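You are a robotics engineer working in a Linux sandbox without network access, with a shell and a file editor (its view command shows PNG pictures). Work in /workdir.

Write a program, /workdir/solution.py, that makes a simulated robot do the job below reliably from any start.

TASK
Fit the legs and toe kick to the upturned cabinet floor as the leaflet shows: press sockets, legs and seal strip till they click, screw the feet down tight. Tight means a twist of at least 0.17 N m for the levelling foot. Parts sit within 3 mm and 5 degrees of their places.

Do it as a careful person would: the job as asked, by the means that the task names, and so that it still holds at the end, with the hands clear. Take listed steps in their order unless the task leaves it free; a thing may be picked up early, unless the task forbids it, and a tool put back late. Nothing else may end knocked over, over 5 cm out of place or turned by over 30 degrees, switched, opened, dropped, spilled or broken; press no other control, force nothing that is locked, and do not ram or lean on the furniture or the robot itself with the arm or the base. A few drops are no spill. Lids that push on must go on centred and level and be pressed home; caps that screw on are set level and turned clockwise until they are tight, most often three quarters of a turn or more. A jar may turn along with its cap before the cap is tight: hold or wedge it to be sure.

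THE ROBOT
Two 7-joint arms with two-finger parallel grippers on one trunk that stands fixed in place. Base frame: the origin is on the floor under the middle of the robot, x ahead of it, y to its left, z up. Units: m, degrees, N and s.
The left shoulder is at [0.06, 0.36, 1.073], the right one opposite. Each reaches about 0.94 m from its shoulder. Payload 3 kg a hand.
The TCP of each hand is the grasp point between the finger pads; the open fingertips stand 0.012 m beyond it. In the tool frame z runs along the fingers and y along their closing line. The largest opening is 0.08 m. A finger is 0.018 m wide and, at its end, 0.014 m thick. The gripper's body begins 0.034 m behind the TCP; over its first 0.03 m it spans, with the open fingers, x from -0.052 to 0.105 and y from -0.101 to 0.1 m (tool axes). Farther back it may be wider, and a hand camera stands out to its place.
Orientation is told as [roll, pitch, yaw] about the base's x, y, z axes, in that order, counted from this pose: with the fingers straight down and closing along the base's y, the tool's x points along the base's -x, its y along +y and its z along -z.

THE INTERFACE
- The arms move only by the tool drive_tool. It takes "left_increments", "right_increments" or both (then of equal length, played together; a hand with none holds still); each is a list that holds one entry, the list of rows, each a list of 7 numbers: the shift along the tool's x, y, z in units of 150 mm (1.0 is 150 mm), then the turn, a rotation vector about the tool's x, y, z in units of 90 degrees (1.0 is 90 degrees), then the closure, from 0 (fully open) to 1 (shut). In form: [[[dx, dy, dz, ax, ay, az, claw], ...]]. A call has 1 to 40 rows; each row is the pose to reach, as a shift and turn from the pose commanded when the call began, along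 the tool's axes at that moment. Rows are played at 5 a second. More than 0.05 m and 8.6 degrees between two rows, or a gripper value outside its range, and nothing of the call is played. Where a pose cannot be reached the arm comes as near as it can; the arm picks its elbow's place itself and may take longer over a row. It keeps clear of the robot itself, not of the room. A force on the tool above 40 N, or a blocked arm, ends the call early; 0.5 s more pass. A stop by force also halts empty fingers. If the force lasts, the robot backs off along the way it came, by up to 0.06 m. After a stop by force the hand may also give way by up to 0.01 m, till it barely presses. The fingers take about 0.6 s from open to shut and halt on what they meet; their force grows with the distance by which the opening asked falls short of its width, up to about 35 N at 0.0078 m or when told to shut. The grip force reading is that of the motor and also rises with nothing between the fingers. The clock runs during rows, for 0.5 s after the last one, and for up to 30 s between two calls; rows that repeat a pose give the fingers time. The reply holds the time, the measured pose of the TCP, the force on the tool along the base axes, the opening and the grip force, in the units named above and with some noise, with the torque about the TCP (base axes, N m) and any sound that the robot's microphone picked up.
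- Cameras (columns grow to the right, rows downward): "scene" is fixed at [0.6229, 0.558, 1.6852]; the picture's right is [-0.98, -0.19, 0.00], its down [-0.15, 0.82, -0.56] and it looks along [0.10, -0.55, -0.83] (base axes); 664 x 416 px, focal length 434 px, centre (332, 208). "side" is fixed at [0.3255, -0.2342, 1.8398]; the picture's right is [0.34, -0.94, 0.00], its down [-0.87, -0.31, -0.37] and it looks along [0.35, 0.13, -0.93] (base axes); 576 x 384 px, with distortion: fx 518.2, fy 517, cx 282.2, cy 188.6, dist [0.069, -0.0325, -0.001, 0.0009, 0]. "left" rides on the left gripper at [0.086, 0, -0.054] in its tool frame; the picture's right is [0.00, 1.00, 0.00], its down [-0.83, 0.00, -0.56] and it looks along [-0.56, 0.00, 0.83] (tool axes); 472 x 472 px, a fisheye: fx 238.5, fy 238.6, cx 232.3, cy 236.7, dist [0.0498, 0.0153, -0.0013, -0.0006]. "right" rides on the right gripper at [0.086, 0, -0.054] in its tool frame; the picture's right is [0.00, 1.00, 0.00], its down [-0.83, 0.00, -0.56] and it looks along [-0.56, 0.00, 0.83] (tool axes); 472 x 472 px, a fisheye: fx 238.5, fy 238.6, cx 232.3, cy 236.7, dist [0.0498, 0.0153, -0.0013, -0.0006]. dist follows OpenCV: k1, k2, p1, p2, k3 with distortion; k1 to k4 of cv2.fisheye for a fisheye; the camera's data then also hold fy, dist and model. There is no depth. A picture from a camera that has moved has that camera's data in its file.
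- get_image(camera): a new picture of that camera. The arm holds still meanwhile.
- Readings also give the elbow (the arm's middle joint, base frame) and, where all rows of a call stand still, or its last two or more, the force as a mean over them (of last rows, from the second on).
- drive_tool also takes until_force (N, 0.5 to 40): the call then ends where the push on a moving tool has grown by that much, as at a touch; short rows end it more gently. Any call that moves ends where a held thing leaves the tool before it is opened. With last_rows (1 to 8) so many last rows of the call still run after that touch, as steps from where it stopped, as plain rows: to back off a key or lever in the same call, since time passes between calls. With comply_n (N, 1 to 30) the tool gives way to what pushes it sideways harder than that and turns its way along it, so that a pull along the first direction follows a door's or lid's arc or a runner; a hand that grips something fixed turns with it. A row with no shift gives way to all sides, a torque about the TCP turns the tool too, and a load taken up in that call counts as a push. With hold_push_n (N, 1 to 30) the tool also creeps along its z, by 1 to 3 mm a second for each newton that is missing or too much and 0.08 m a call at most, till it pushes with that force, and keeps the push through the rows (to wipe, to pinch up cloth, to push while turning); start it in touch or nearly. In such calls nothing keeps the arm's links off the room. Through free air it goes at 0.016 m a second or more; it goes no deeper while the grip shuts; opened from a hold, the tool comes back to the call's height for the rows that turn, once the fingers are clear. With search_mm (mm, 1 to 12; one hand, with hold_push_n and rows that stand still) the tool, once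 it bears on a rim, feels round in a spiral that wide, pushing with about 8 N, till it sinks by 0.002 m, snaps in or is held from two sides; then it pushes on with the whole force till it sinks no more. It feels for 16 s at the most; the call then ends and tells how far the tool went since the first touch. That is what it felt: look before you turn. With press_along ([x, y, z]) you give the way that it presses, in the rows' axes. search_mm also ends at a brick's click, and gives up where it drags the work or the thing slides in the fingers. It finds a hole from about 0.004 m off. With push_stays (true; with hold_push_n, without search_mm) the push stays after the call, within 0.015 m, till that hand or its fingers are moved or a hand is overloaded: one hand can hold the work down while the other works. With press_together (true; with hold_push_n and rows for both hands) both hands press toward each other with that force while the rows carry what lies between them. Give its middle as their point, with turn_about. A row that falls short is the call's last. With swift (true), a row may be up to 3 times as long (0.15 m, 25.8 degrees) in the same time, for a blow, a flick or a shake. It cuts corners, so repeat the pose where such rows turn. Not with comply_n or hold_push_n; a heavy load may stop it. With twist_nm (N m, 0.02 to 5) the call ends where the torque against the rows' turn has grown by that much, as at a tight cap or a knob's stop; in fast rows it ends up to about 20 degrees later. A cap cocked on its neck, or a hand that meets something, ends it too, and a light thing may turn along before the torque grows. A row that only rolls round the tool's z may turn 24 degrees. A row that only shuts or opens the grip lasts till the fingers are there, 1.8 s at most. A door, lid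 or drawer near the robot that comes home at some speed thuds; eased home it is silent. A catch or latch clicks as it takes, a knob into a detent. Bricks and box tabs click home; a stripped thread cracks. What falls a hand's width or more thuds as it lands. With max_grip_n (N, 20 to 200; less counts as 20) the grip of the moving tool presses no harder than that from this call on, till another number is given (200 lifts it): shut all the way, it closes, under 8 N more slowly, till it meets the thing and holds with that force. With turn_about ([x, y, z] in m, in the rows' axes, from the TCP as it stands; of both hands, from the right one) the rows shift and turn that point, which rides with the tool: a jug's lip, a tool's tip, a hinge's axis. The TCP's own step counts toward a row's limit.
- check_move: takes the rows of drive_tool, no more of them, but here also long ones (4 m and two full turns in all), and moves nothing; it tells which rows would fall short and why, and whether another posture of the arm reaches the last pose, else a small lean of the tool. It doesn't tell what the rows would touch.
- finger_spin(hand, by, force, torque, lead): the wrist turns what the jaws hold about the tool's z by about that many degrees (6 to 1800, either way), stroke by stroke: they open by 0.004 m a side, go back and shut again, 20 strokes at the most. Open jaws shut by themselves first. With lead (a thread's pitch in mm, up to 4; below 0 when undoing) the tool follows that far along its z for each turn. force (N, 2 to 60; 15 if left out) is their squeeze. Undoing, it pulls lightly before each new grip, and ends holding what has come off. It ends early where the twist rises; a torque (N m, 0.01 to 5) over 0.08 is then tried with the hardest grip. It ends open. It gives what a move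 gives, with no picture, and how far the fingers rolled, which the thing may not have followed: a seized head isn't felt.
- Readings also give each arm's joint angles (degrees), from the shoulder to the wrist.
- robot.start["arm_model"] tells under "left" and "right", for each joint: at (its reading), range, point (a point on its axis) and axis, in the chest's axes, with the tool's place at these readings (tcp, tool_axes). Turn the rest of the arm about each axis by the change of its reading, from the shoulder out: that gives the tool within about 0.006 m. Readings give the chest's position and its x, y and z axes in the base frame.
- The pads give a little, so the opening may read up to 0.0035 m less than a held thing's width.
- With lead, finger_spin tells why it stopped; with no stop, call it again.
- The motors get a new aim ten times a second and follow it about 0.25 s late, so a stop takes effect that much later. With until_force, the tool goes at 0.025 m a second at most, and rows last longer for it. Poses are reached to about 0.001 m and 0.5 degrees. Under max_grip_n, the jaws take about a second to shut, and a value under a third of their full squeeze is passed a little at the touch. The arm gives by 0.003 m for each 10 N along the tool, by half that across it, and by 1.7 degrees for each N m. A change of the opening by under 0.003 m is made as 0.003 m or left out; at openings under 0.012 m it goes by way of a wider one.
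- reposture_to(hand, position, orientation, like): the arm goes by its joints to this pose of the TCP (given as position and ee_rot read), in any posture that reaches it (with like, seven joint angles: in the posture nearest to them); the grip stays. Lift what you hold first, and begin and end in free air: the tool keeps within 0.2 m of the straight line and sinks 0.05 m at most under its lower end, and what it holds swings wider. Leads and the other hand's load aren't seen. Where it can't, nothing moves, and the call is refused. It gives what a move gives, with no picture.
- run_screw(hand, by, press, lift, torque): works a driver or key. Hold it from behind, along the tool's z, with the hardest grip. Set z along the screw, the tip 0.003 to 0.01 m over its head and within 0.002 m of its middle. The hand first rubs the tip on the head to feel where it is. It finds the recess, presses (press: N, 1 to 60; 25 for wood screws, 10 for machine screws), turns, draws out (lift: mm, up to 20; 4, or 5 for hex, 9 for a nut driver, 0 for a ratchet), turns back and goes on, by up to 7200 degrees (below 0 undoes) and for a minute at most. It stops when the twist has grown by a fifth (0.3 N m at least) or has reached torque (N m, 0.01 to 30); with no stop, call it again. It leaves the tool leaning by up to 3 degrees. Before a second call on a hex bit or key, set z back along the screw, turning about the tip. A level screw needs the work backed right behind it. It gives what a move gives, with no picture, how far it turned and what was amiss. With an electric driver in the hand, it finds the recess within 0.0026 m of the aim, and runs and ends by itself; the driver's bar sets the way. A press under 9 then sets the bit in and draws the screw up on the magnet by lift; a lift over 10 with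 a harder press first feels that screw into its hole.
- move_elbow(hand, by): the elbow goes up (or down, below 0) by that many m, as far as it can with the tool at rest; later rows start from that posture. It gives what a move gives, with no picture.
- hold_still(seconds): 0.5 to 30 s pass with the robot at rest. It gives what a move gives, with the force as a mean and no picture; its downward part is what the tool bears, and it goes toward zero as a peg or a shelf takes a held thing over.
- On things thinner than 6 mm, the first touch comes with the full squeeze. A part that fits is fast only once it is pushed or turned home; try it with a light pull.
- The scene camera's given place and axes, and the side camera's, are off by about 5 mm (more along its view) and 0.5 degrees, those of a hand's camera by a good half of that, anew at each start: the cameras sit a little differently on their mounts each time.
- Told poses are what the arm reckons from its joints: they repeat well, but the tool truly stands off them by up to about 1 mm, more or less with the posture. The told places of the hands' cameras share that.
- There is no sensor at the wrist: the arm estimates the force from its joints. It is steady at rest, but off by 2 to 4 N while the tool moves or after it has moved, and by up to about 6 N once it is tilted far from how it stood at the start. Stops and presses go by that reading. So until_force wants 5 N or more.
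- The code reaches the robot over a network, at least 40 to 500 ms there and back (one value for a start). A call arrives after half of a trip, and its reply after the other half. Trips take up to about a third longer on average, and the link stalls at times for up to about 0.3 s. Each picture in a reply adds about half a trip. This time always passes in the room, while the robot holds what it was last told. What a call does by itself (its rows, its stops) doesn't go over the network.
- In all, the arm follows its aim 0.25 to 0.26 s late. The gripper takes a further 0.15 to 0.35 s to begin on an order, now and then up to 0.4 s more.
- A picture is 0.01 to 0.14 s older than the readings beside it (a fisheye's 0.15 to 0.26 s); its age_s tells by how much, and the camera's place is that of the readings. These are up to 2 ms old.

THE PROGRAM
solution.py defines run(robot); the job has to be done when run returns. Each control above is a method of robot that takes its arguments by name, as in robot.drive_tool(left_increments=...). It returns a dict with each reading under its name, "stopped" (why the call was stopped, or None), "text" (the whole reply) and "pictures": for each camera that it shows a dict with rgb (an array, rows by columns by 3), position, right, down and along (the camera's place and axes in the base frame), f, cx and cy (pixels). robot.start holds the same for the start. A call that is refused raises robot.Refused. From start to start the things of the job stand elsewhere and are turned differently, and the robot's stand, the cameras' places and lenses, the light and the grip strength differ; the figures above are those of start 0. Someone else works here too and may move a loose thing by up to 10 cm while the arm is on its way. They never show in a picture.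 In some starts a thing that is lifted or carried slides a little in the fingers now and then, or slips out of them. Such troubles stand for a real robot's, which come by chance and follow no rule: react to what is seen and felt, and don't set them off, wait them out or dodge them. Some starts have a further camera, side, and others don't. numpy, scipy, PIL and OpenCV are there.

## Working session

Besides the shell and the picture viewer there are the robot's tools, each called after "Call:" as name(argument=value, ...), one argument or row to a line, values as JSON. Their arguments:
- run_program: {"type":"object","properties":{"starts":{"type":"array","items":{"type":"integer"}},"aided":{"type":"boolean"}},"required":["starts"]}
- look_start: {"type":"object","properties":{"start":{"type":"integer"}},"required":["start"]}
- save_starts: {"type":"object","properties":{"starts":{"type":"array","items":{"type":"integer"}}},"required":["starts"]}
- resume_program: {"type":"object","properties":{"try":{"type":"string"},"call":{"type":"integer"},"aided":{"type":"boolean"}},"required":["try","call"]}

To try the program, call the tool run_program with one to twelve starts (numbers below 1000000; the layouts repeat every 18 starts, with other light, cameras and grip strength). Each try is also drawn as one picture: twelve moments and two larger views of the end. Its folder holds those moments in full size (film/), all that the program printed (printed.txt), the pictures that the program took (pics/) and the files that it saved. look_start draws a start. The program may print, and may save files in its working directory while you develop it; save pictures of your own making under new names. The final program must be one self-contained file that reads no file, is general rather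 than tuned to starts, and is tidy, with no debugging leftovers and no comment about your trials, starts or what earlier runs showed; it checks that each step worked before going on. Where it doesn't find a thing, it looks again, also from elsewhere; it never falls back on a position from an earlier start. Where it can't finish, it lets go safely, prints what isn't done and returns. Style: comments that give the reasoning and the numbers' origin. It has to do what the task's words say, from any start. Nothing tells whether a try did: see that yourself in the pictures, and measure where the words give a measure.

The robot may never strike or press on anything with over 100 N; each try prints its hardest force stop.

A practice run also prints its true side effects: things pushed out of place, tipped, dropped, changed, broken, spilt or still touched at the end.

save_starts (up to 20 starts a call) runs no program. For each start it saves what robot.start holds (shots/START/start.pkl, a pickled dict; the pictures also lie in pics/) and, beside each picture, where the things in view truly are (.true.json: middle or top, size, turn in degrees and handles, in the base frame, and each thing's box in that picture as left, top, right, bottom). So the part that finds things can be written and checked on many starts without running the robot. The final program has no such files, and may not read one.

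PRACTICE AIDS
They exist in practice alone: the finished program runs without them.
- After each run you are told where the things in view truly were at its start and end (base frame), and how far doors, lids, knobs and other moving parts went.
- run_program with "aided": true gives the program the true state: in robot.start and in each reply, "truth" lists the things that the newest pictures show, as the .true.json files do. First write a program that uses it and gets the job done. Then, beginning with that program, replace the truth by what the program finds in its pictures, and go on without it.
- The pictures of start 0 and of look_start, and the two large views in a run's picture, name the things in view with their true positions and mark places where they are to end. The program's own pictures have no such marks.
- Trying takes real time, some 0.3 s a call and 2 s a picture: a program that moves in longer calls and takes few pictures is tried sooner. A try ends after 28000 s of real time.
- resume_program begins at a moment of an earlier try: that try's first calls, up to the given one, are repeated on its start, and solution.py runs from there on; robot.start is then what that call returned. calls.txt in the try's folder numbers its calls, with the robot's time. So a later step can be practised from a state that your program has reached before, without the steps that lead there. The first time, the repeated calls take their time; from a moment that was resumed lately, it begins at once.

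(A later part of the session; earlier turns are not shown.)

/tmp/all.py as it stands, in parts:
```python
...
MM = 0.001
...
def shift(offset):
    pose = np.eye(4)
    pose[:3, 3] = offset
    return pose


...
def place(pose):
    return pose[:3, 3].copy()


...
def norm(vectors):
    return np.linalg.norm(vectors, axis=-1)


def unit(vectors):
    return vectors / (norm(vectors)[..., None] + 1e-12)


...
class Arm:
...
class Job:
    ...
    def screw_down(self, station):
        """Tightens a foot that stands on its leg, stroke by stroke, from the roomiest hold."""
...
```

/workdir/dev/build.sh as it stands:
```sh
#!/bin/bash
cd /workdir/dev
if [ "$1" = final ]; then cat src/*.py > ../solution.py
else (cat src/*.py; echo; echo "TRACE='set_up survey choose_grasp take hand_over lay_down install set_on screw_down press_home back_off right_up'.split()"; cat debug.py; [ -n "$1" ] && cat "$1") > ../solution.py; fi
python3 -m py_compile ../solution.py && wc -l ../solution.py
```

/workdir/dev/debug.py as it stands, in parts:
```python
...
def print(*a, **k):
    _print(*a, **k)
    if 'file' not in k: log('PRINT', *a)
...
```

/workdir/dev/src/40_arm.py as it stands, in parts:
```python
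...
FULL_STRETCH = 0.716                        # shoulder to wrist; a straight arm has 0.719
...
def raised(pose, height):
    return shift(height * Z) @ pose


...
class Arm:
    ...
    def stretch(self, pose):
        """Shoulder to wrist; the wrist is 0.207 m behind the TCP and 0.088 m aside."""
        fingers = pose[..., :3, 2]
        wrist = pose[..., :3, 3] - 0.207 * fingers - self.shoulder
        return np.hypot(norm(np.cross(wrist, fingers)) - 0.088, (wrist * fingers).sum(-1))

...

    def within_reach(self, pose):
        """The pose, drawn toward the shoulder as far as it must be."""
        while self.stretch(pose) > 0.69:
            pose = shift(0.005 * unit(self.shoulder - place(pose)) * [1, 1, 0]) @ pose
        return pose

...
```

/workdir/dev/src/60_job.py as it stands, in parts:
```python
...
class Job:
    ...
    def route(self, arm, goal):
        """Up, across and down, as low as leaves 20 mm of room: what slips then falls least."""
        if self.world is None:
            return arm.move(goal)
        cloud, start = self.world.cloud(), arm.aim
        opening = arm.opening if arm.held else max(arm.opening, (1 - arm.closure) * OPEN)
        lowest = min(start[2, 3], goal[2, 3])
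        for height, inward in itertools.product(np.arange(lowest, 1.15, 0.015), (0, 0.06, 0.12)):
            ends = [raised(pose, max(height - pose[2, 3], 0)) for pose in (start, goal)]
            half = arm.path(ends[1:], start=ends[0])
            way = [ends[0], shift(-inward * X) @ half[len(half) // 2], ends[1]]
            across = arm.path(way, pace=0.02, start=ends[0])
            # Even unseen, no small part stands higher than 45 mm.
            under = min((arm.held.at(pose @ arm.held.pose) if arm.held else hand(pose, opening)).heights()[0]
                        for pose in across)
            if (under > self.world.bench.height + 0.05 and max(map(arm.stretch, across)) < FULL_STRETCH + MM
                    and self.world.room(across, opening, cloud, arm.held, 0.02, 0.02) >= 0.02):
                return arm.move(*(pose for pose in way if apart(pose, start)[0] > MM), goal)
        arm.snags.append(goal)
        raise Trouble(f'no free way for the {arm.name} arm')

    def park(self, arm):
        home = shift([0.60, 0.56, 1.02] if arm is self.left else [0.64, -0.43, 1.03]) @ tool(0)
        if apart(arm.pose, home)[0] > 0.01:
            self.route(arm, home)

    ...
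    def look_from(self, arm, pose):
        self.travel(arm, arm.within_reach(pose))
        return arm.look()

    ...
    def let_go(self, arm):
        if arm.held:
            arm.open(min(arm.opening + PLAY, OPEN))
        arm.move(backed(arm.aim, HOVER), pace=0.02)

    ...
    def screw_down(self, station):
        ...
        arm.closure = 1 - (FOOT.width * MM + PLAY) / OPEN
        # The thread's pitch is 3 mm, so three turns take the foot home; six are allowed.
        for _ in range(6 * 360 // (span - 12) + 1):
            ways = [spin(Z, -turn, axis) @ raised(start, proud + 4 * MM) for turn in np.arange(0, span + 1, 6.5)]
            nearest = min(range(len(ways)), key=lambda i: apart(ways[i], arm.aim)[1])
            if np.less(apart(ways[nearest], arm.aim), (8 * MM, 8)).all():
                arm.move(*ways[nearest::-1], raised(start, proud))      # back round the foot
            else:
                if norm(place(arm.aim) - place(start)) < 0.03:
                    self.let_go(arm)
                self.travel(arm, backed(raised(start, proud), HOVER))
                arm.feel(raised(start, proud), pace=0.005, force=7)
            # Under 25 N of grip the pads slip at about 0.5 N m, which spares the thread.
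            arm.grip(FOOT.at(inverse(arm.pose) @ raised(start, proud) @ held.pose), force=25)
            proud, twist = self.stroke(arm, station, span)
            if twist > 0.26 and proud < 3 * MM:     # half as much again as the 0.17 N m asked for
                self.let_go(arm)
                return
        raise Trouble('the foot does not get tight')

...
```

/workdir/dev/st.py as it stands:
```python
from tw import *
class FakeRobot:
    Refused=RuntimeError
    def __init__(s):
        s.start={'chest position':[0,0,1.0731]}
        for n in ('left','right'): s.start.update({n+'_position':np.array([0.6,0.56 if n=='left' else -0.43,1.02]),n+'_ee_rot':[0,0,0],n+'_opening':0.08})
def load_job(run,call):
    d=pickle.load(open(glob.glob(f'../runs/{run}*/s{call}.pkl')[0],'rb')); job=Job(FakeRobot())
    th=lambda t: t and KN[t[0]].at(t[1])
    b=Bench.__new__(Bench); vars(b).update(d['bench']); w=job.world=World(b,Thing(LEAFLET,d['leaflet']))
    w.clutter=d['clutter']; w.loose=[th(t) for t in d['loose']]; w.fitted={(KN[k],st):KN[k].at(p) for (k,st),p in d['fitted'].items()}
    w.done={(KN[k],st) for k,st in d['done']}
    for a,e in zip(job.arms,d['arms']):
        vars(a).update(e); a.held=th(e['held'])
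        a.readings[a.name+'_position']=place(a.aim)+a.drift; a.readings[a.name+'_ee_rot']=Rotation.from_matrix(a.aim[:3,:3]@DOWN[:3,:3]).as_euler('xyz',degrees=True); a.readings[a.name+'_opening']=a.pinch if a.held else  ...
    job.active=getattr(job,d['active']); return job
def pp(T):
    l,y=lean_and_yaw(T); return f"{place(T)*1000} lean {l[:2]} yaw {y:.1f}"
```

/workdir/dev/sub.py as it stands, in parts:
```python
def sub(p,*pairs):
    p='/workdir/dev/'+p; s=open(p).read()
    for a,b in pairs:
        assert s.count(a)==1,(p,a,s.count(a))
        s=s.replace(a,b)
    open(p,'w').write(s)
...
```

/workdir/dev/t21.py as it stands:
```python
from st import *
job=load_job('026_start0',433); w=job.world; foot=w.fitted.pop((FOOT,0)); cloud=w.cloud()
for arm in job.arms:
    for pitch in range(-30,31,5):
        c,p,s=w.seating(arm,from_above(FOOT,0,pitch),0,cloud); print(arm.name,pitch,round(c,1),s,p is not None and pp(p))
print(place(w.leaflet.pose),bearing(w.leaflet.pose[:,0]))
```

```bash
cd /workdir/dev; W=230 ./C 026_start0 420 440 | head -60; python3 t21.py
```

```text
[ 420 731.2] . r 2 {'max_grip_n': 200} [ 783.8 -296.7 751.1] [0.0, -0.1, 44.9] F [-0.8, 1.9, 0.0] T [-0.25, -0.25, 0.35] o 0.0491 34.5 J [ 13 58 -11 78 13 45 -47] Ey -0.3 sw -9 {'stops so far': '2, the hardest at 43 N'} 
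[ 421 732.6] . r 4 [ 784.1 -296.6 785.6] [0.0, -0.1, 44.9] F [-1.7, 1.3, 0.3] T [-0.2, -0.3, 0.07] o 0.0491 34.9 J [ 14 54 -11 80 12 47 -46] Ey -0.3 sw -9 {'stops so far': '2, the hardest at 43 N'} 
[ 422 732.6] look 72 right HELD r foot err(tool) [-1. 1.2 1.9] tilt 0 vs 0 yaw 34
[ 422 732.6] hold 72 foot moved [ 0.1 -0.1 -0.2] 0.2 sup 0.87
[ 422 732.6] ADVANCE foot 0
[ 422 732.6] > install right 0 [772.31 9.49 838.6 ] lean [ 0.07 -0.2 ] yaw -150.1 135
[ 422 732.6] > set_on right 0 [772.31 9.49 838.6 ] lean [ 0.07 -0.2 ] yaw -150.1
[ 423 734.8] . r 6 [ 782.6 -260.2 875.9] [0.1, 0.1, 64.6] F [-1.5, -1.1, -0.2] T [-0.04, -0.31, 0.16] o 0.0491 34.6 J [ 15 45 -10 80 8 55 -61] Ey -0.3 sw -7 {'stops so far': '2, the hardest at 43 N'} 
[ 424 736.6] . r 6 [ 779.8 -186. 875.7] [0.1, -0.1, 104.1] F [-1.1, -0.7, -0.8] T [-0.03, -0.35, 0.15] o 0.0491 34.8 J [ 14 47 -1 77 1 56 -91] Ey -0.29 sw -1 {'stops so far': '2, the hardest at 43 N'} 
[ 425 738.4] . r 6 [ 776.4 -112.8 876.3] [-0.1, -0.1, 143.9] F [-1.5, 0.4, -0.9] T [-0.18, -0.41, 0.2] o 0.0491 35.1 J [ 14 51 7 70 -6 59 -122] Ey -0.28 sw 5 {'stops so far': '2, the hardest at 43 N'} 
[ 426 740.1] . r 6 [773.7 -39.5 875.7] [-0.1, 0.3, -176.3] F [-0.2, 1.1, 0.1] T [-0.23, -0.29, 0.19] o 0.0491 34.7 J [ 16 58 14 58 -13 65 -154] Ey -0.25 sw 12 {'stops so far': '2, the hardest at 43 N'} 
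[ 427 741.9] . r 6 [772.7 9.7 862.7] [-0.1, 0.2, -150.3] F [-1.5, 0.7, -0.6] T [-0.17, -0.24, 0.24] o 0.0491 34.5 J [ 20 69 18 40 -17 72 -178] Ey -0.22 sw 16 {'stops so far': '2, the hardest at 43 N'} 
[ 428 741.9] look 73 right HELD r foot err(tool) [-2. -0.2 2.2] tilt 0 vs 0 yaw 34
[ 428 741.9] hold 73 foot moved [ 0.3 0. -0.5] 0.4 sup 0.79
[ 428 741.9] fit sight_seat [73] 9 step [ 0.64 0.6 -0.04 0. 0. -0.16] spread [0.24 0.21 0.32 0. 0. 0.09] seen 0.31 sup 0.77
[ 429 745.2] . r 14 {'until_force': 6} [772.6 10.1 849.4] [0.1, 0.7, -150.3] F [-1.7, 2.8, 0.9] T [-0.43, -0.38, 0.43] o 0.0491 34.7 J [ 20 70 17 42 -17 70 -177] Ey -0.22 sw 16 {'stops so far': '2, the hardest at 43 N'} STOP  11 (
[ 429 745.2] < set_on [772.58 9.9 838.04] lean [ 0.29 -0.5 ] yaw -150.3 0.7s z 849.4
[ 430 748.2] . r 12 {'hold_push_n': 5, 'twist_nm': 0.5} [773.3 9.1 848.1] [0.0, 0.7, 119.7] F [-0.7, -1.3, 4.5] T [-0.39, -0.25, 0.27] o 0.0491 34.5 J [ 25 70 6 39 -7 71 -90] Ey -0.21 sw 6 {'stops so far': '2, the hardest at 43 N'
[ 431 751.2] . r 12 {'hold_push_n': 5, 'twist_nm': 0.5} [773.3 10.1 847.7] [0.1, 0.9, 86.9] F [-10.2, -7.8, 5.4] T [-0.09, -0.71, 0.3] o 0.0491 34.6 J [ 27 73 3 33 -4 74 -58] Ey -0.21 sw 3 {'stops so far': '2, the hardest at 43 N'
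[ 432 753.0] . r 6 [773. 10. 847.6] [0.0, 1.0, 74.6] F [-4.2, -6.0, 5.2] T [-0.39, -0.62, 0.16] o 0.0491 34.5 J [ 27 73 2 33 -2 74 -46] Ey -0.21 sw 1 {'stops so far': '2, the hardest at 43 N'} 
[ 433 755.0] . r 1 [773. 9.9 847.6] [-0.1, 0.9, 74.6] F [-0.5, 1.1, -0.4] T [-0.25, -0.37, 0.15] o 0.064 0.1 J [ 27 72 2 35 -2 73 -46] Ey -0.21 sw 1 {'stops so far': '2, the hardest at 43 N'} 
[ 433 755.0] stroke 135 proud 9.5 twist 0.01
[ 433 755.0] ADVANCE foot 0
[ 433 755.0] > screw_down 0
[ 433 755.0] PRINT Trouble: no free way for the right arm.
[ 433 755.0] > back_off
[ 434 757.4] . r 1 [773. 9.9 847.6] [-0.1, 0.9, 74.6] F [-0.4, 1.2, -0.4] T [-0.25, -0.37, 0.14] o 0.0741 0.1 J [ 27 72 2 35 -2 73 -46] Ey -0.21 sw 1 {'stops so far': '2, the hardest at 43 N'} 
[ 435 758.5] . r 3 [771.8 12.6 894.8] [0.3, 1.0, 74.6] F [-1.2, 2.6, -1.2] T [-0.3, -0.35, 0.2] o 0.0741 0.0 J [ 27 72 2 28 -3 80 -46] Ey -0.21 sw 2 {'stops so far': '2, the hardest at 43 N'} 
[ 436 759.5] . r 2 [773.5 11.3 897.6] [-0.1, 0.8, 75.1] F [-2.5, 3.5, -0.6] T [-0.48, -0.51, 0.22] o 0.0741 0.1 J [ 27 70 2 32 -3 79 -47] Ey -0.21 sw 2 {'stops so far': '2, the hardest at 43 N'} 
[ 436 759.5] ADVANCE foot 0
[ 436 759.5] > screw_down 0
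[ 436 759.5] PRINT Trouble: no free way for the right arm.
[ 436 759.5] > back_off
[ 437 761.9] . r 1 [773.6 11.2 897.8] [-0.1, 0.8, 75.1] F [-2.5, 3.6, -0.5] T [-0.48, -0.5, 0.21] o 0.08 0.1 J [ 27 70 2 32 -3 79 -47] Ey -0.21 sw 2 {'stops so far': '2, the hardest at 43 N'} 
[ 438 763.0] . r 3 [771.2 10.9 938.9] [-0.3, 0.7, 75.1] F [-0.2, 0.2, -1.1] T [-0.03, -0.3, 0.4] o 0.08 0.1 J [ 27 68 1 30 -2 83 -47] Ey -0.21 sw 1 {'stops so far': '2, the hardest at 43 N'} 
[ 439 764.0] . r 2 [771.3 10.5 940.9] [-0.2, 0.8, 75.1] F [-1.4, 1.1, -1.8] T [-0.07, -0.32, 0.24] o 0.08 0.0 J [ 27 69 1 28 -2 84 -47] Ey -0.21 sw 1 {'stops so far': '2, the hardest at 43 N'} 
[ 439 764.0] ADVANCE foot 0
[ 439 764.0] > screw_down 0
[ 439 764.0] PRINT Trouble: no free way for the right arm.
[ 439 764.0] > back_off
[ 440 766.1] . r 1 [771.2 10.5 940.9] [-0.2, 0.8, 75.1] F [-1.4, 1.2, -1.7] T [-0.07, -0.29, 0.27] o 0.08 0.1 J [ 27 69 1 28 -2 84 -47] Ey -0.21 sw 1 {'stops so far': '2, the hardest at 43 N'} 
left -30 50.7 150 [771.75   8.9  838.35] lean [ 21.12 -21.31] yaw 44.7
left -25 44.8 150 [771.95   9.1  838.5 ] lean [ 17.6  -17.76] yaw 44.7
left -20 37.8 165 [772.17   9.31 838.62] lean [ 14.08 -14.2 ] yaw 44.7
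left -15 32.0 150 [772.24   9.74 838.72] lean [  7.44 -13.02] yaw 29.7
left -10 26.4 150 [772.51   9.89 838.79] lean [ 4.96 -8.68] yaw 29.7
left -5 20.9 165 [772.79  10.05 838.84] lean [ 2.48 -4.34] yaw 29.7
left 0 14.5 240 [773.08  10.22 838.85] lean [0. 0.] yaw 29.7
left 5 32.2 120 [773.08   9.89 838.84] lean [ 5.   -0.02] yaw -90.3
left 10 39.3 90 [772.75   9.65 838.79] lean [ 8.64 -5.04] yaw -120.3
left 15 45.3 90 [772.59   9.38 838.72] lean [12.96 -7.56] yaw -120.3
left 20 51.3 90 [772.43   9.11 838.62] lean [ 17.28 -10.08] yaw -120.3
left 25 57.2 75 [771.95   9.1  838.5 ] lean [ 17.6  -17.76] yaw -135.3
left 30 63.1 75 [771.75   8.9  838.35] lean [ 21.12 -21.31] yaw -135.3
right -30 50.9 135 [773.07   8.34 838.35] lean [30.   -0.13] yaw 89.7
right -25 44.9 135 [773.07   8.63 838.5 ] lean [25.   -0.11] yaw 89.7
right -20 39.2 135 [773.07   8.93 838.62] lean [20.   -0.09] yaw 89.7
right -15 32.7 150 [773.07   9.25 838.72] lean [15.   -0.07] yaw 89.7
right -10 28.0 135 [772.91   9.59 838.79] lean [ 9.65 -2.63] yaw 74.7
right -5 25.2 135 [772.99   9.9  838.84] lean [ 4.82 -1.32] yaw 74.7
right 0 18.5 255 [773.08  10.22 838.85] lean [0. 0.] yaw 179.7
right 5 34.2 90 [772.79  10.05 838.84] lean [ 2.48 -4.34] yaw -150.3
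right 10 37.8 90 [772.51   9.89 838.79] lean [ 4.96 -8.68] yaw -150.3
right 15 43.7 90 [772.24   9.74 838.72] lean [  7.44 -13.02] yaw -150.3
right 20 54.2 75 [771.96   9.58 838.62] lean [  9.92 -17.36] yaw -150.3
right 25 60.2 75 [771.7    9.43 838.5 ] lean [ 12.4  -21.71] yaw -150.3
right 30 66.2 75 [771.45   9.29 838.35] lean [ 14.88 -26.05] yaw -150.3
[ 0.84 -0.03  0.72] -0.2656932201447457
```

```bash
cd /workdir/dev; cat tw.py | head -30; cat > t22.py <<'E'
from st import *
job=load_job('026_start0',433); w=job.world
print(job.active.name, pp(job.right.aim), pp(job.left.aim))
def mv(self,*wp,**k):
    print('move',self.name,len(wp),pp(wp[-1])); raise SystemExit
Arm.move=mv
try: job.screw_down(0)
except Trouble as t:
    import traceback; traceback.print_exc()
E
python3 t22.py; W=200 ./B 026_start0 380 433 | head -40
```

```text
from lib import *
KN={k.name:k for k in KINDS}
def load_world(d):
    w=pickle.load(open(d+'/world.pkl','rb'))
    b=Bench.__new__(Bench); b.panel=w['panel']; b.height=b.panel[2,3]-0.018; b.low,b.high=w['low'],w['high']
    W=World(b,Thing(LEAFLET,w['leaflet'])); W.clutter=w['clutter']; W.loose=[KN[n].at(p) for n,p in w['loose']]
    return W
def vload(d,n):
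    r=pickle.load(open(f'{d}/v{n:03d}.pkl','rb')); v=View(r['pic'],r['mount'],r['pose'],r['opening']); v.r=r
    mk=lambda L:[KN[n].at(p) for n,p in L or []]
    v.loose,v.fitted=mk(r['loose']),mk(r['fitted']); v.held=r['held'] and KN[r['held'][0]].at(r['pose']@r['held'][1])
    return v
def plot_world(W,out='/workdir/v/a.png'):
    im=np.full((620,1250,3),255,np.uint8)
    f=lambda p:(int((0.65-p[1])*1000),int((1.08-p[0])*1000))
    c=W.cloud(); c=c[np.argsort(c[:,2])]
    for p in c: cv2.circle(im,f(p),2,tuple(int(x) for x in cv2.applyColorMap(np.uint8([[min(255,max(0,(p[2]-0.72)*2500))]]),cv2.COLORMAP_JET)[0,0]),-1)
    for p in W.clutter: cv2.circle(im,f(p),1,(0,0,0),-1)
    cv2.rectangle(im,f(W.bench.low),f(W.bench.high),(0,0,0)); cv2.imwrite(out,im)
right [773.11  10.01 847.65] lean [-0.88  0.26] yaw 74.7 [ 600.28  560.01 1020.  ] lean [0.   0.03] yaw -0.1
move right 18 [773.08  10.22 848.38] lean [0. 0.] yaw 179.7
[ 390 673.9] look 66 right HELD r leg err(tool) [ 1.5 0.8 -0.1] tilt 45 vs 46 yaw 20
[ 390 673.9] hold 66 leg moved [-0.3 0.2 -0.4] 0.0 sup 0.84
[ 393 677.6] look 67 right HELD r leg err(tool) [1.8 0.7 0.2] tilt 0 vs 0 yaw 14
[ 393 677.6] hold 67 leg moved [ 0.8 -0. -0. ] 0.3 sup 0.73
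[ 394 682.7] < set_on [ 642.85 -179.74 799.35] lean [ 0.31 -0.1 ] yaw 67.8 0.4s z 799.7
[ 398 689.2] < choose_grasp Grasp(right toe kick [ 693.18 -388.53 761.1 ] [ 693.22 -363.71 787.85] lean [0. 0.] yaw -0.1 cost 1) 0.2s 
[ 407 701.1] look 69 right HELD r toe kick err(tool) [1.3 0.3 1.2] tilt 0 vs 0 yaw 0
[ 407 701.1] hold 69 toe kick moved [0.3 0.4 0.2] 0.7 sup 0.81
[ 411 709.9] look 70 right HELD r toe kick err(tool) [ 0. -0.2 1.1] tilt 1 vs 0 yaw -0
[ 411 709.9] hold 70 toe kick moved [-0. 0. 0.6] 0.6 sup 0.71
[ 412 718.6] < set_on [604.29 -84.47 806.05] lean [-0.78 -0.92] yaw 90.0 3.1s z 807.6
[ 414 721.2] < install None 3.1s 
[ 414 721.2] < choose_grasp Grasp(right foot [ 784.12 -295.92 737.1 ] [ 784.12 -295.92 750.85] lean [0. 0.] yaw 45.0 cost 18) 1.1s 
[ 422 732.6] look 72 right HELD r foot err(tool) [-1. 1.2 1.9] tilt 0 vs 0 yaw 34
[ 422 732.6] hold 72 foot moved [ 0.1 -0.1 -0.2] 0.2 sup 0.87
[ 428 741.9] look 73 right HELD r foot err(tool) [-2. -0.2 2.2] tilt 0 vs 0 yaw 34
[ 428 741.9] hold 73 foot moved [ 0.3 0. -0.5] 0.4 sup 0.79
[ 429 745.2] < set_on [772.58 9.9 838.04] lean [ 0.29 -0.5 ] yaw -150.3 0.7s z 849.4
[ 433 755.0] stroke 135 proud 9.5 twist 0.01
[ 433 755.0] > screw_down 0
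[ 433 755.0] PRINT Trouble: no free way for the right arm.
```

```bash
cd /workdir/dev; ls ../runs/026_start0*/ | grep -v "pkl" ; cat src/*.py > /tmp/cur.py; diff <(sed -n '1,/development only/p' ../solution.py) /tmp/cur.py | head -80; grep -n "PRINT" ../runs/026_start0*/log.txt | head -12
```

```text
calls.txt
film
film.png
log.txt
pics
printed.txt
solution.py
366c366
<         seen &= self.hand.entry(self.eye, points, 2.5 * MM) > 1
---
>         seen &= self.hand.entry(self.eye, points, 1.2 * MM) > 1
533c533
<         return fit.seen * (fit.support - 0.3), fit.support, guess.at(fit.motion @ guess.pose)
---
>         return guess.at(fit.motion @ guess.pose), fit.support
537c537
<     if best[1] < 0.85:
---
>     if best[1] < 0.65:
542,543c542,543
<         slipped = max(slips, key=lambda entry: entry[0])
<         if slipped[0] > 1.25 * max(best[0], 0.05) and slipped[1] > 0.6:
---
>         slipped = max(slips, key=lambda entry: entry[1])
>         if slipped[1] > max(best[1] + 0.25, 0.7):
545c545
<     return best[2], best[1]
---
>     return best
574,575c574,576
<     def foreground(self, view, points):
<         """+1 where a thing hides the bench or the panel, -1 where none does, 0 if unknown."""
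---
>     def foreground(self, view, points, warmth=-0.22):
>         """+1 where a thing (colder than that) hides the bench or the panel, -1 where none does,
>         0 if unknown."""
579c580
<         thing = ramp(warm, -0.12, -0.32)
---
>         thing = ramp(warm, warmth + 0.1, warmth - 0.1)
597,600c598,601
<         image = (2 * sample(view.green, view.pixels(points)) - 1) * view.shows(points)
<     else:
<         image = bench.foreground(view, points)
<     image = image.astype(np.float32)
---
>         images = [(2 * sample(view.green, view.pixels(points)) - 1) * view.shows(points)]
>     else:   # a deep shadow is as cold as a grey part, but a black part in it is colder still
>         images = [bench.foreground(view, points, warmth) for warmth in (-0.22, -0.75)]
>     images = np.array(images, np.float32)
606,607c607,608
<         patch = image[i:i + tile + 2 * half, j:j + tile + 2 * half]
<         if (patch[half - 6:6 - half, half - 6:6 - half] > 0.5).sum() < 20:
---
>         patches = images[:, i:i + tile + 2 * half, j:j + tile + 2 * half]
>         if (patches[0, half - 6:6 - half, half - 6:6 - half] > 0.5).sum() < 20:
624c625,626
<             scores.append(cv2.matchTemplate(patch, template.astype(np.float32), cv2.TM_CCORR))
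---
>             scores.append(np.max([cv2.matchTemplate(patch, template.astype(np.float32), cv2.TM_CCORR)
>                                   for patch in patches], axis=0))
1680,1684d1681
< 
< TRACE='set_up survey choose_grasp take hand_over lay_down install set_on screw_down press_home back_off right_up'.split()
< 
< 
< # ======================= development only =======================
438:[ 312  526.6] PRINT Trouble: the leg did not click.
461:[ 324  553.6] PRINT Trouble: the leg did not click.
641:[ 433  755.0] PRINT Trouble: no free way for the right arm.
648:[ 436  759.5] PRINT Trouble: no free way for the right arm.
655:[ 439  764.0] PRINT Trouble: no free way for the right arm.
661:[ 441  767.1] PRINT Trouble: no free way for the right arm.
667:[ 443  770.2] PRINT Trouble: no free way for the right arm.
673:[ 445  773.1] PRINT Trouble: no free way for the right arm.
679:[ 447  776.1] PRINT Trouble: no free way for the right arm.
685:[ 449  779.2] PRINT Trouble: no free way for the right arm.
691:[ 451  782.3] PRINT Trouble: no free way for the right arm.
695:[ 451  782.3] PRINT Trouble: no free way for the right arm.
```

```bash
cd /workdir/dev; cat sub.py; python3 - <<'E'
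from sub import *
sub('src/60_job.py',
('''        """Up, across and down, as low as leaves 20 mm of room: what slips then falls least."""
''','''        """Up, across and down, as low as leaves 20 mm of room (else 8): what slips then falls least."""
'''),
('''        for height, inward in itertools.product(np.arange(lowest, 1.15, 0.015), (0, 0.06, 0.12)):
            ends = [raised(pose, max(height - pose[2, 3], 0)) for pose in (start, goal)]
''','''        for room, height, inward in itertools.product((0.02, 0.008), np.arange(lowest, 1.15, 0.015),
                                                      (0, 0.06, 0.12)):
            ends = [arm.within_reach(raised(pose, max(height - pose[2, 3], 0)), FULL_STRETCH)
                    for pose in (start, goal)]
'''),
('arm.held, 0.02, 0.02) >= 0.02):','arm.held, room, room) >= room):'),
('''                if norm(place(arm.aim) - place(start)) < 0.03:
                    self.let_go(arm)
''',''),
('proud < 3 * MM:','proud < 5 * MM:'),
('arm.within_reach(pose))','arm.within_reach(pose, 0.69))'))
sub('src/40_arm.py',
('''    def within_reach(self, pose):
        """The pose, drawn toward the shoulder as far as it must be."""
        while self.stretch(pose) > 0.69:
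            pose = shift(0.005 * unit(self.shoulder - place(pose)) * [1, 1, 0]) @ pose
''','''    def within_reach(self, pose, stretch):
        """The pose, drawn toward the shoulder till the arm is stretched no more than that."""
        while self.stretch(pose) > stretch:
            pose = shift(MM * unit(self.shoulder - place(pose)) * [1, 1, 0]) @ pose
'''))
E
cat > t22.py <<'E'
from st import *
job=load_job('026_start0',433); w=job.world
print(job.active.name, pp(job.right.aim), job.right.stretch(job.right.aim), pp(job.left.aim))
def mv(self,*wp,**k):
    print('move',self.name,[pp(x) for x in wp])
Arm.move=mv
job.park(job.right)
E
./build.sh; python3 t22.py
```

```text
def sub(p,*pairs):
    p='/workdir/dev/'+p; s=open(p).read()
    for a,b in pairs:
        assert s.count(a)==1,(p,a,s.count(a))
        s=s.replace(a,b)
    open(p,'w').write(s)
def between(p,start,end,new):
    p='/workdir/dev/'+p; s=open(p).read(); assert s.count(start)==1,(start,s.count(start))
    a=s.index(start); b=s.index(end,a) if end else len(s)
    open(p,'w').write(s[:a]+new+s[b:])
1792 ../solution.py
right [773.11  10.01 847.65] lean [-0.88  0.26] yaw 74.7 0.7179210625632871 [ 600.28  560.01 1020.  ] lean [0.   0.03] yaw -0.1
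move right ['[770.52   8.66 892.65] lean [-0.88  0.26] yaw 74.7', '[ 694.38 -247.22  972.77] lean [-0.37  0.11] yaw 31.1', '[ 640. -430. 1030.] lean [0. 0.] yaw 0.0', '[ 640. -430. 1030.] lean [0. 0.] yaw 0.0']
```

Call:
run_program(
  starts=[0,2,3,5,6,7],
  aided=true,
)

```text
start 0: the program ran to its end; ended at 333 s after 177 calls; force stops 0; side effects: none; picture: runs/027_start0/film.png
truly, at the start (base frame, m): toe kick board middle [0.692, -0.389, 0.76], turned 180.0 degrees; leg socket middle [0.612, 0.118, 0.74], turned 137.0 degrees; leg socket middle [0.781, 0.343, 0.74], turned -28.0 degrees; leg socket middle [0.708, 0.124, 0.74], turned 65.0 degrees; leg socket middle [0.925, 0.328, 0.74], turned -129.0 degrees; cabinet leg middle [0.706, 0.285, 0.736], turned -97.0 degrees; cabinet leg middle [0.811, 0.249, 0.736], turned 162.0 degrees; cabinet leg middle [0.917, 0.25, 0.736], turned 176.0 degrees; cabinet leg middle [0.606, 0.234, 0.736], turned 99.0 degrees; levelling foot middle [0.583, -0.266, 0.736], turned -176.0 degrees; levelling foot middle [0.652, -0.294, 0.736], turned -93.0 degrees; levelling foot middle [0.784, -0.295, 0.736], turned 34.0 degrees; levelling foot middle [0.891, -0.347, 0.736], turned -23.0 degrees; floor seal strip middle [0.7, -0.488, 0.73], turned 171.0 degrees; cabinet floor panel middle [0.688, -0.085, 0.729], turned -90.0 degrees
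truly, at the end (base frame, m): toe kick board middle [0.692, -0.389, 0.76], turned 180.0 degrees; leg socket middle [0.774, 0.011, 0.748], turned -180.0 degrees; leg socket middle [0.644, 0.011, 0.748], turned -90.0 degrees; leg socket middle [0.773, -0.179, 0.748], turned 90.0 degrees; leg socket middle [0.971, 0.362, 0.74], turned -132.0 degrees; cabinet leg middle [0.706, 0.285, 0.736], turned -97.0 degrees; cabinet leg middle [0.811, 0.249, 0.736], turned 162.0 degrees; cabinet leg middle [0.917, 0.25, 0.736], turned 176.0 degrees; cabinet leg middle [0.606, 0.234, 0.736], turned 99.0 degrees; levelling foot middle [0.583, -0.266, 0.736], turned -176.0 degrees; levelling foot middle [0.652, -0.294, 0.736], turned -93.0 degrees; levelling foot middle [0.784, -0.295, 0.736], turned 34.0 degrees; levelling foot middle [0.891, -0.347, 0.736], turned -23.0 degrees; floor seal strip middle [0.7, -0.488, 0.73], turned 171.0 degrees; door plank middle [0.655, 0.578, 0.732], turned 0.0 degrees; door plank middle [0.655, 0.503, 0.732], turned 0.0 degrees
Trouble: the socket is not where it was.
Trouble: no socket is in sight and in reach.
Trouble: no socket is in sight and in reach.
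Trouble: no socket is in sight and in reach.
Trouble: no socket is in sight and in reach.
Trouble: no socket is in sight and in reach.
Trouble: no socket is in sight and in reach.
Trouble: no socket is in sight and in reach.
Trouble: no socket is in sight and in reach.
Trouble: no socket is in sight and in reach.
Trouble: no socket is in sight and in reach.
Trouble: no socket is in sight and in reach.
Trouble: no socket is in sight and in reach.
Trouble: no socket is in sight and in reach.
Trouble: no socket is in sight and in reach.
Trouble: no socket is in sight and in reach.
Trouble: no socket is in sight and in reach.
Trouble: no socket is in sight and in reach.
Trouble: no socket is in sight and in reach.
Trouble: no socket is in sight and in reach.
Not done: socket, leg, leg, leg, leg, toe kick, foot, foot, foot, foot, seal strip.

start 2: the program ran to its end; ended at 1170 s after 642 calls; force stops 0; side effects: none; picture: runs/027_start2/film.png
truly, at the start (base frame, m): toe kick board middle [0.835, -0.404, 0.76], turned -3.0 degrees; leg socket middle [0.575, 0.106, 0.74], turned 58.0 degrees; leg socket middle [0.715, 0.319, 0.74], turned 19.0 degrees; leg socket middle [0.637, 0.349, 0.74], turned 171.0 degrees; leg socket middle [0.686, 0.203, 0.74], turned 111.0 degrees; cabinet leg middle [0.69, 0.129, 0.736], turned 2.0 degrees; cabinet leg middle [0.606, 0.26, 0.736], turned -91.0 degrees; cabinet leg middle [0.805, 0.243, 0.736], turned 19.0 degrees; cabinet leg middle [0.876, 0.356, 0.736], turned -41.0 degrees; levelling foot middle [0.611, -0.287, 0.736], turned 30.0 degrees; levelling foot middle [0.721, -0.287, 0.736], turned -70.0 degrees; levelling foot middle [0.628, -0.395, 0.736], turned -101.0 degrees; levelling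 foot middle [0.827, -0.311, 0.736], turned 26.0 degrees; floor seal strip middle [0.714, -0.489, 0.73], turned 3.0 degrees; cabinet floor panel middle [0.688, -0.085, 0.729], turned -90.0 degrees; cabinet leg leaflet middle [0.93, -0.039, 0.853], turned -90.0 degrees
truly, at the end (base frame, m): toe kick board middle [0.629, -0.086, 0.778], turned -90.0 degrees; leg socket middle [0.772, 0.009, 0.748], turned 90.0 degrees; leg socket middle [0.642, 0.009, 0.748], turned 0.0 degrees; leg socket middle [0.642, -0.181, 0.748], turned 91.0 degrees; leg socket middle [0.772, -0.181, 0.748], turned 90.0 degrees; cabinet leg middle [0.642, 0.009, 0.783], turned 76.0 degrees; cabinet leg middle [0.772, 0.009, 0.783], turned 45.0 degrees; cabinet leg middle [0.772, -0.181, 0.783], turned 59.0 degrees; cabinet leg middle [0.642, -0.181, 0.783], turned 60.0 degrees; levelling foot middle [0.772, -0.181, 0.824], turned 135.0 degrees; levelling foot middle [0.642, 0.009, 0.824], turned 49.0 degrees; levelling foot middle [0.772, 0.009, 0.824], turned 64.0 degrees; levelling foot middle [0.642, -0.181, 0.824], turned 132.0 degrees; floor seal strip middle [0.604, -0.085, 0.818], turned 90.0 degrees; door plank middle [0.655, 0.578, 0.732], turned 0.0 degrees; door plank middle [0.655, 0.503, 0.732], turned 0.0 degrees
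Trouble: the seal strip is not where it was.
All parts are fitted.

start 3: the program ran to its end; ended at 1190 s after 665 calls; force stops 0; side effects: none; picture: runs/027_start3/film.png
truly, at the start (base frame, m): toe kick board middle [0.684, -0.389, 0.76], turned -176.0 degrees; leg socket middle [0.731, 0.275, 0.74], turned 33.0 degrees; leg socket middle [0.693, 0.123, 0.74], turned 85.0 degrees; leg socket middle [0.771, 0.124, 0.74], turned 23.0 degrees; leg socket middle [0.687, 0.357, 0.74], turned 13.0 degrees; cabinet leg middle [0.598, 0.17, 0.736], turned 71.0 degrees; cabinet leg middle [0.931, 0.374, 0.736], turned 160.0 degrees; cabinet leg middle [0.845, 0.251, 0.736], turned -104.0 degrees; cabinet leg middle [0.582, 0.3, 0.736], turned -14.0 degrees; levelling foot middle [0.58, -0.274, 0.736], turned 147.0 degrees; levelling foot middle [0.677, -0.289, 0.736], turned -92.0 degrees; levelling foot middle [0.768, -0.291, 0.736], turned -77.0 degrees; levelling foot middle [0.896, -0.35, 0.736], turned -98.0 degrees; floor seal strip middle [0.761, -0.484, 0.73], turned -4.0 degrees; door plank middle [0.655, 0.428, 0.732], turned 0.0 degrees; cabinet floor panel middle [0.688, -0.085, 0.729], turned -90.0 degrees
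truly, at the end (base frame, m): toe kick board middle [0.629, -0.087, 0.778], turned -90.0 degrees; leg socket middle [0.772, -0.181, 0.748], turned 0.0 degrees; leg socket middle [0.772, 0.009, 0.748], turned 90.0 degrees; leg socket middle [0.642, -0.181, 0.748], turned 0.0 degrees; leg socket middle [0.642, 0.009, 0.748], turned 0.0 degrees; cabinet leg middle [0.772, 0.009, 0.783], turned -29.0 degrees; cabinet leg middle [0.642, -0.181, 0.783], turned 50.0 degrees; cabinet leg middle [0.642, 0.009, 0.783], turned 59.0 degrees; cabinet leg middle [0.772, -0.181, 0.783], turned 60.0 degrees; levelling foot middle [0.642, 0.009, 0.824], turned -138.0 degrees; levelling foot middle [0.772, -0.181, 0.824], turned -2.0 degrees; levelling foot middle [0.772, 0.009, 0.824], turned 58.0 degrees; levelling foot middle [0.642, -0.181, 0.824], turned 21.0 degrees; floor seal strip middle [0.603, -0.087, 0.818], turned -90.0 degrees; door plank middle [0.655, 0.578, 0.732], turned 0.0 degrees; door plank middle [0.655, 0.503, 0.732], turned 0.0 degrees
Trouble: the seal strip is not where it was.
All parts are fitted.

start 5: the program ran to its end; ended at 1651 s after 883 calls; force stops 0; side effects: none; picture: runs/027_start5/film.png
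truly, at the start (base frame, m): toe kick board middle [0.79, -0.484, 0.76], turned 180.0 degrees; leg socket middle [0.741, 0.1, 0.74], turned 60.0 degrees; leg socket middle [0.674, 0.196, 0.74], turned -105.0 degrees; leg socket middle [0.688, 0.299, 0.74], turned -173.0 degrees; leg socket middle [0.91, 0.328, 0.74], turned 113.0 degrees; cabinet leg middle [0.616, 0.061, 0.736], turned -171.0 degrees; cabinet leg middle [0.58, 0.201, 0.736], turned -133.0 degrees; cabinet leg middle [0.774, 0.206, 0.736], turned 171.0 degrees; cabinet leg middle [0.837, 0.081, 0.736], turned 97.0 degrees; levelling foot middle [0.721, -0.399, 0.736], turned -67.0 degrees; levelling foot middle [0.735, -0.323, 0.736], turned -87.0 degrees; levelling foot middle [0.803, -0.37, 0.736], turned -2.0 degrees; levelling foot middle [0.902, -0.366, 0.736], turned -21.0 degrees; floor seal strip middle [0.747, -0.548, 0.73], turned -1.0 degrees; cabinet floor panel middle [0.738, -0.135, 0.729], turned -90.0 degrees
truly, at the end (base frame, m): toe kick board middle [0.79, -0.484, 0.76], turned 180.0 degrees; leg socket middle [0.823, -0.041, 0.748], turned 0.0 degrees; leg socket middle [0.823, -0.231, 0.748], turned -89.0 degrees; leg socket middle [0.693, -0.041, 0.748], turned 180.0 degrees; leg socket middle [0.693, -0.231, 0.749], turned 0.0 degrees; cabinet leg middle [0.616, 0.061, 0.736], turned -171.0 degrees; cabinet leg middle [0.58, 0.201, 0.736], turned -133.0 degrees; cabinet leg middle [0.774, 0.206, 0.736], turned 171.0 degrees; cabinet leg middle [0.837, 0.081, 0.736], turned 97.0 degrees; levelling foot middle [0.721, -0.399, 0.736], turned -67.0 degrees; levelling foot middle [0.735, -0.323, 0.736], turned -87.0 degrees; levelling foot middle [0.803, -0.37, 0.736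], turned -2.0 degrees; levelling foot middle [0.902, -0.366, 0.736], turned -21.0 degrees; floor seal strip middle [0.747, -0.548, 0.73], turned -1.0 degrees; door plank middle [0.705, 0.528, 0.732], turned 0.0 degrees; door plank middle [0.705, 0.453, 0.732], turned 0.0 degrees
Trouble: the socket slipped out of the right hand.
Trouble: no socket is in sight and in reach.
Trouble: no socket is in sight and in reach.
Trouble: the socket is not where it was.
Trouble: no socket is in sight and in reach.
Trouble: the socket is not where it was.
Trouble: the socket is not where it was.
Trouble: no socket is in sight and in reach.
Trouble: no socket is in sight and in reach.
Trouble: the socket is not where it was.
Trouble: the socket is not where it was.
Trouble: the socket is not where it was.
Trouble: no socket is in sight and in reach.
Trouble: the socket is not where it was.
Trouble: the socket is not where it was.
Trouble: no socket is in sight and in reach.
Trouble: the socket is not where it was.
Not done: socket, leg, leg, leg, leg, toe kick, foot, foot, foot, foot, seal strip.

start 6: the program ran to its end; ended at 1784 s after 894 calls; force stops 0; side effects: none; picture: runs/027_start6/film.png
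truly, at the start (base frame, m): toe kick board middle [0.816, -0.399, 0.76], turned -176.0 degrees; leg socket middle [0.725, 0.339, 0.74], turned -105.0 degrees; leg socket middle [0.56, 0.312, 0.74], turned -2.0 degrees; leg socket middle [0.809, 0.324, 0.74], turned 104.0 degrees; leg socket middle [0.78, 0.206, 0.74], turned -167.0 degrees; cabinet leg middle [0.705, 0.252, 0.736], turned -76.0 degrees; cabinet leg middle [0.749, 0.105, 0.736], turned -24.0 degrees; cabinet leg middle [0.917, 0.258, 0.736], turned -51.0 degrees; cabinet leg middle [0.628, 0.107, 0.736], turned 12.0 degrees; levelling foot middle [0.579, -0.346, 0.736], turned 168.0 degrees; levelling foot middle [0.659, -0.311, 0.736], turned -97.0 degrees; levelling foot middle [0.755, -0.277, 0.736], turned -103.0 degrees; levelling foot middle [0.865, -0.289, 0.736], turned -106.0 degrees; floor seal strip middle [0.664, -0.472, 0.73], turned 179.0 degrees; cabinet floor panel middle [0.688, -0.085, 0.729], turned -90.0 degrees
truly, at the end (base frame, m): toe kick board middle [0.631, -0.083, 0.778], turned -90.0 degrees; leg socket middle [0.643, -0.179, 0.748], turned -180.0 degrees; leg socket middle [0.774, 0.011, 0.748], turned 0.0 degrees; leg socket middle [0.773, -0.179, 0.748], turned 0.0 degrees; leg socket middle [0.644, 0.011, 0.748], turned 180.0 degrees; cabinet leg middle [0.774, 0.011, 0.783], turned 60.0 degrees; cabinet leg middle [0.773, -0.179, 0.783], turned 95.0 degrees; cabinet leg middle [0.643, -0.179, 0.783], turned 58.0 degrees; cabinet leg middle [0.644, 0.011, 0.783], turned -74.0 degrees; levelling foot middle [0.774, 0.011, 0.824], turned -27.0 degrees; levelling foot middle [0.644, 0.011, 0.824], turned 23.0 degrees; levelling foot middle [0.773, -0.179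, 0.824], turned 17.0 degrees; levelling foot middle [0.643, -0.179, 0.824], turned 29.0 degrees; floor seal strip middle [0.606, -0.083, 0.819], turned 90.0 degrees; door plank middle [0.655, 0.578, 0.732], turned 0.0 degrees; door plank middle [0.655, 0.503, 0.732], turned 0.0 degrees
Trouble: the seal strip is not where it was.
Trouble: the seal strip is not where it was.
Trouble: the seal strip is not where it was.
Trouble: the seal strip is not where it was.
Trouble: the seal strip is not where it was.
Trouble: the seal strip is not where it was.
Trouble: the seal strip is not where it was.
Trouble: the seal strip is not where it was.
Trouble: the seal strip is not where it was.
Trouble: the seal strip is not where it was.
Trouble: the seal strip is not where it was.
Trouble: the seal strip is not where it was.
Trouble: the seal strip is not where it was.
Trouble: the seal strip is not where it was.
All parts are fitted.

start 7: the program ran to its end; ended at 720 s after 402 calls; force stops 14, the hardest at 76 N; side effects: none; picture: runs/027_start7/film.png
truly, at the start (base frame, m): toe kick board middle [0.72, -0.403, 0.76], turned 1.0 degrees; leg socket middle [0.608, 0.094, 0.74], turned 176.0 degrees; leg socket middle [0.862, 0.374, 0.74], turned -59.0 degrees; leg socket middle [0.721, 0.099, 0.74], turned -88.0 degrees; leg socket middle [0.651, 0.319, 0.74], turned 153.0 degrees; cabinet leg middle [0.755, 0.205, 0.736], turned -135.0 degrees; cabinet leg middle [0.658, 0.185, 0.736], turned -17.0 degrees; cabinet leg middle [0.727, 0.321, 0.736], turned 83.0 degrees; cabinet leg middle [0.559, 0.224, 0.736], turned -3.0 degrees; levelling foot middle [0.537, -0.309, 0.736], turned 40.0 degrees; levelling foot middle [0.663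, -0.292, 0.736], turned -3.0 degrees; levelling foot middle [0.731, -0.271, 0.736], turned 178.0 degrees; levelling foot middle [0.911, -0.276, 0.736], turned -113.0 degrees; floor seal strip middle [0.66, -0.476, 0.73], turned -176.0 degrees; cabinet floor panel middle [0.688, -0.085, 0.729], turned -90.0 degrees; door plank middle [0.655, 0.428, 0.732], turned 0.0 degrees
truly, at the end (base frame, m): toe kick board middle [0.631, -0.085, 0.778], turned -90.0 degrees; leg socket middle [0.774, -0.18, 0.748], turned 90.0 degrees; leg socket middle [0.644, -0.18, 0.748], turned -180.0 degrees; leg socket middle [0.774, 0.01, 0.749], turned -90.0 degrees; leg socket middle [0.644, 0.01, 0.748], turned 90.0 degrees; cabinet leg middle [0.644, 0.01, 0.783], turned 76.0 degrees; cabinet leg middle [0.774, -0.18, 0.783], turned 60.0 degrees; cabinet leg middle [0.644, -0.18, 0.783], turned 60.0 degrees; cabinet leg middle [0.54, -0.383, 0.739], turned 106.0 degrees; levelling foot middle [0.589, -0.373, 0.745], turned -43.0 degrees; levelling foot middle [0.663, -0.292, 0.736], turned -3.0 degrees; levelling foot middle [0.731, -0.271, 0.736], turned 178.0 degrees; levelling foot middle [0.911, -0.276, 0.736], turned -113.0 degrees; floor seal strip middle [0.66, -0.476, 0.73], turned -176.0 degrees; door plank middle [0.655, 0.578, 0.732], turned 0.0 degrees; door plank middle [0.655, 0.503, 0.732], turned 0.0 degrees
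n the tool passed its limit at 40 N (the readings are from after the stop); the commanded pose is now the measured one).
Trouble: the right arm did not get there (stopped in row 4 (right hand): the force on the tool passed its limit at 48 N (the readings are from after the stop); the commanded pose is now the measured one).
Trouble: the right arm did not get there (stopped in row 4 (right hand): the force on the tool passed its limit at 41 N (the readings are from after the stop); the commanded pose is now the measured one).
Trouble: the right arm did not get there (stopped in row 5 (right hand): the force on the tool passed its limit at 57 N (the readings are from after the stop); the commanded pose is now the measured one).
Trouble: the right arm did not get there (stopped in row 4 (right hand): the force on the tool passed its limit at 44 N (the readings are from after the stop); the commanded pose is now the measured one).
Trouble: the right arm did not get there (stopped in row 4 (right hand): the force on the tool passed its limit at 40 N (the readings are from after the stop); the commanded pose is now the measured one).
Trouble: the right arm did not get there (stopped in row 4 (right hand): the force on the tool passed its limit at 40 N (the readings are from after the stop); the commanded pose is now the measured one).
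Trouble: the right arm did not get there (stopped in row 5 (right hand): the force on the tool passed its limit at 49 N (the readings are from after the stop); the commanded pose is now the measured one).
Trouble: the right arm did not get there (stopped in row 4 (right hand): the force on the tool passed its limit at 40 N (the readings are from after the stop); the commanded pose is now the measured one).
Trouble: the right arm did not get there (stopped in row 5 (right hand): the force on the tool passed its limit at 48 N (the readings are from after the stop); the commanded pose is now the measured one).
Trouble: the right arm did not get there (stopped in row 5 (right hand): the force on the tool passed its limit at 50 N (the readings are from after the stop); the commanded pose is now the measured one).
Trouble: the right arm did not get there (stopped in row 5 (right hand): the force on the tool passed its limit at 52 N (the readings are from after the stop); the commanded pose is now the measured one).
Trouble: the foot is not where it was.
Trouble: the foot is not where it was.
Not done: foot, foot, foot, foot, seal strip.
```

```bash
cd /workdir/dev; ls ../runs | tail -8; cat L C; W=210 ./B 027_start0 100 200 | head -60
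```

```text
026_start0
026_start1
027_start0
027_start2
027_start3
027_start5
027_start6
027_start7
#!/bin/bash
# L rundir [from] [to] : log without the calls
grep -v "^\[.*\]     \. \|survey\|   look [0-9]* [a-z]* $\|choose_grasp list" /workdir/runs/$1*/log.txt | awk -v a=${2:-0} -v b=${3:-99999} '{s=substr($0,2,4)+0; if(substr($0,1,1)!="[" || (s>=a && s<=b)) print}' | cut -c1-${W:-200}
#!/bin/bash
cat /workdir/runs/$1*/log.txt | awk -v a=${2:-0} -v b=${3:-99999} '{s=substr($0,2,4)+0; if(s>=a && s<=b) print}' | sed 's/  */ /g; s/stopped in row//; s/the force on the tool changed by as much as was asked.*/touch/' | cut -c1-${W:-230}
[ 100 168.7] look 24 right HELD r socket err(tool) [-0.5 0.1 1.2] tilt 0 vs 0 yaw -0
[ 100 168.7] hold 24 socket moved [-0.2 0.2 0.2] 0.1 sup 0.91
[ 103 171.0] look 25 right HELD r socket err(tool) [0.2 0.3 1.5] tilt 1 vs 0 yaw 0
[ 103 171.0] hold 25 socket moved [-0.1 -0. 0.2] 0.1 sup 0.93
[ 105 180.1] < set_on [ 773.32 -181.08 763.27] lean [ 8.55 -5.14] yaw 59.6 0.4s z 764.5
[ 109 187.2] < choose_grasp Grasp(left socket [778.55 341.17 741. ] [778.55 341.17 754.75] lean [0. 0.] yaw -13.6 cost 1) 0.3s 
[ 119 203.1] look 27 left HELD l socket err(tool) [ 1.5 -0.5 0.9] tilt 1 vs 0 yaw -1
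[ 119 203.1] hold 27 socket moved [ 0.7 0.1 -0.5] 0.1 sup 0.66
[ 122 207.1] look 28 left HELD l socket err(tool) [ 1.5 -0. 1.6] tilt 1 vs 0 yaw -1
[ 122 207.1] hold 28 socket moved [ 0.2 0.2 -0.2] 0.1 sup 0.95
[ 123 210.7] < set_on [643.73 9.93 761.17] lean [-0.12 0.09] yaw -73.9 0.2s z 764.1
[ 137 231.5] found 
[ 150 257.6] found 
[ 160 279.8] found leg@[915.71 249.85 737.2 ] 1.00 | leg@[800.5 577.55 737.2 ] 0.64
[ 160 279.8] < choose_grasp Grasp(left socket [926.23 328.62 741. ] [924.38 328.9 755.89] lean [ -4.47 -29.67] yaw -8.6 cost 49) 0.0s 
[ 163 292.1] PRINT Trouble: the socket is not where it was.
[ 173 303.8] found socket@[968.68 365.55 741. ] 0.87
[ 173 303.8] PRINT Trouble: no socket is in sight and in reach.
[ 175 310.3] PRINT Trouble: no socket is in sight and in reach.
[ 175 310.3] PRINT Trouble: no socket is in sight and in reach.
[ 175 310.3] PRINT Trouble: no socket is in sight and in reach.
[ 175 310.3] PRINT Trouble: no socket is in sight and in reach.
[ 175 310.3] PRINT Trouble: no socket is in sight and in reach.
[ 175 310.3] PRINT Trouble: no socket is in sight and in reach.
[ 175 310.3] PRINT Trouble: no socket is in sight and in reach.
[ 175 310.3] PRINT Trouble: no socket is in sight and in reach.
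[ 175 310.3] PRINT Trouble: no socket is in sight and in reach.
[ 175 310.3] PRINT Trouble: no socket is in sight and in reach.
[ 175 310.3] PRINT Trouble: no socket is in sight and in reach.
[ 175 310.3] PRINT Trouble: no socket is in sight and in reach.
[ 175 310.3] PRINT Trouble: no socket is in sight and in reach.
[ 175 310.3] PRINT Trouble: no socket is in sight and in reach.
[ 175 310.3] PRINT Trouble: no socket is in sight and in reach.
[ 175 310.3] PRINT Trouble: no socket is in sight and in reach.
[ 175 310.3] PRINT Trouble: no socket is in sight and in reach.
[ 175 310.3] PRINT Trouble: no socket is in sight and in reach.
[ 177 333.0] PRINT Not done: socket, leg, leg, leg, leg, toe kick, foot, foot, foot, foot, seal strip.
[ 177 333.0] END cpu 106.222617873
```

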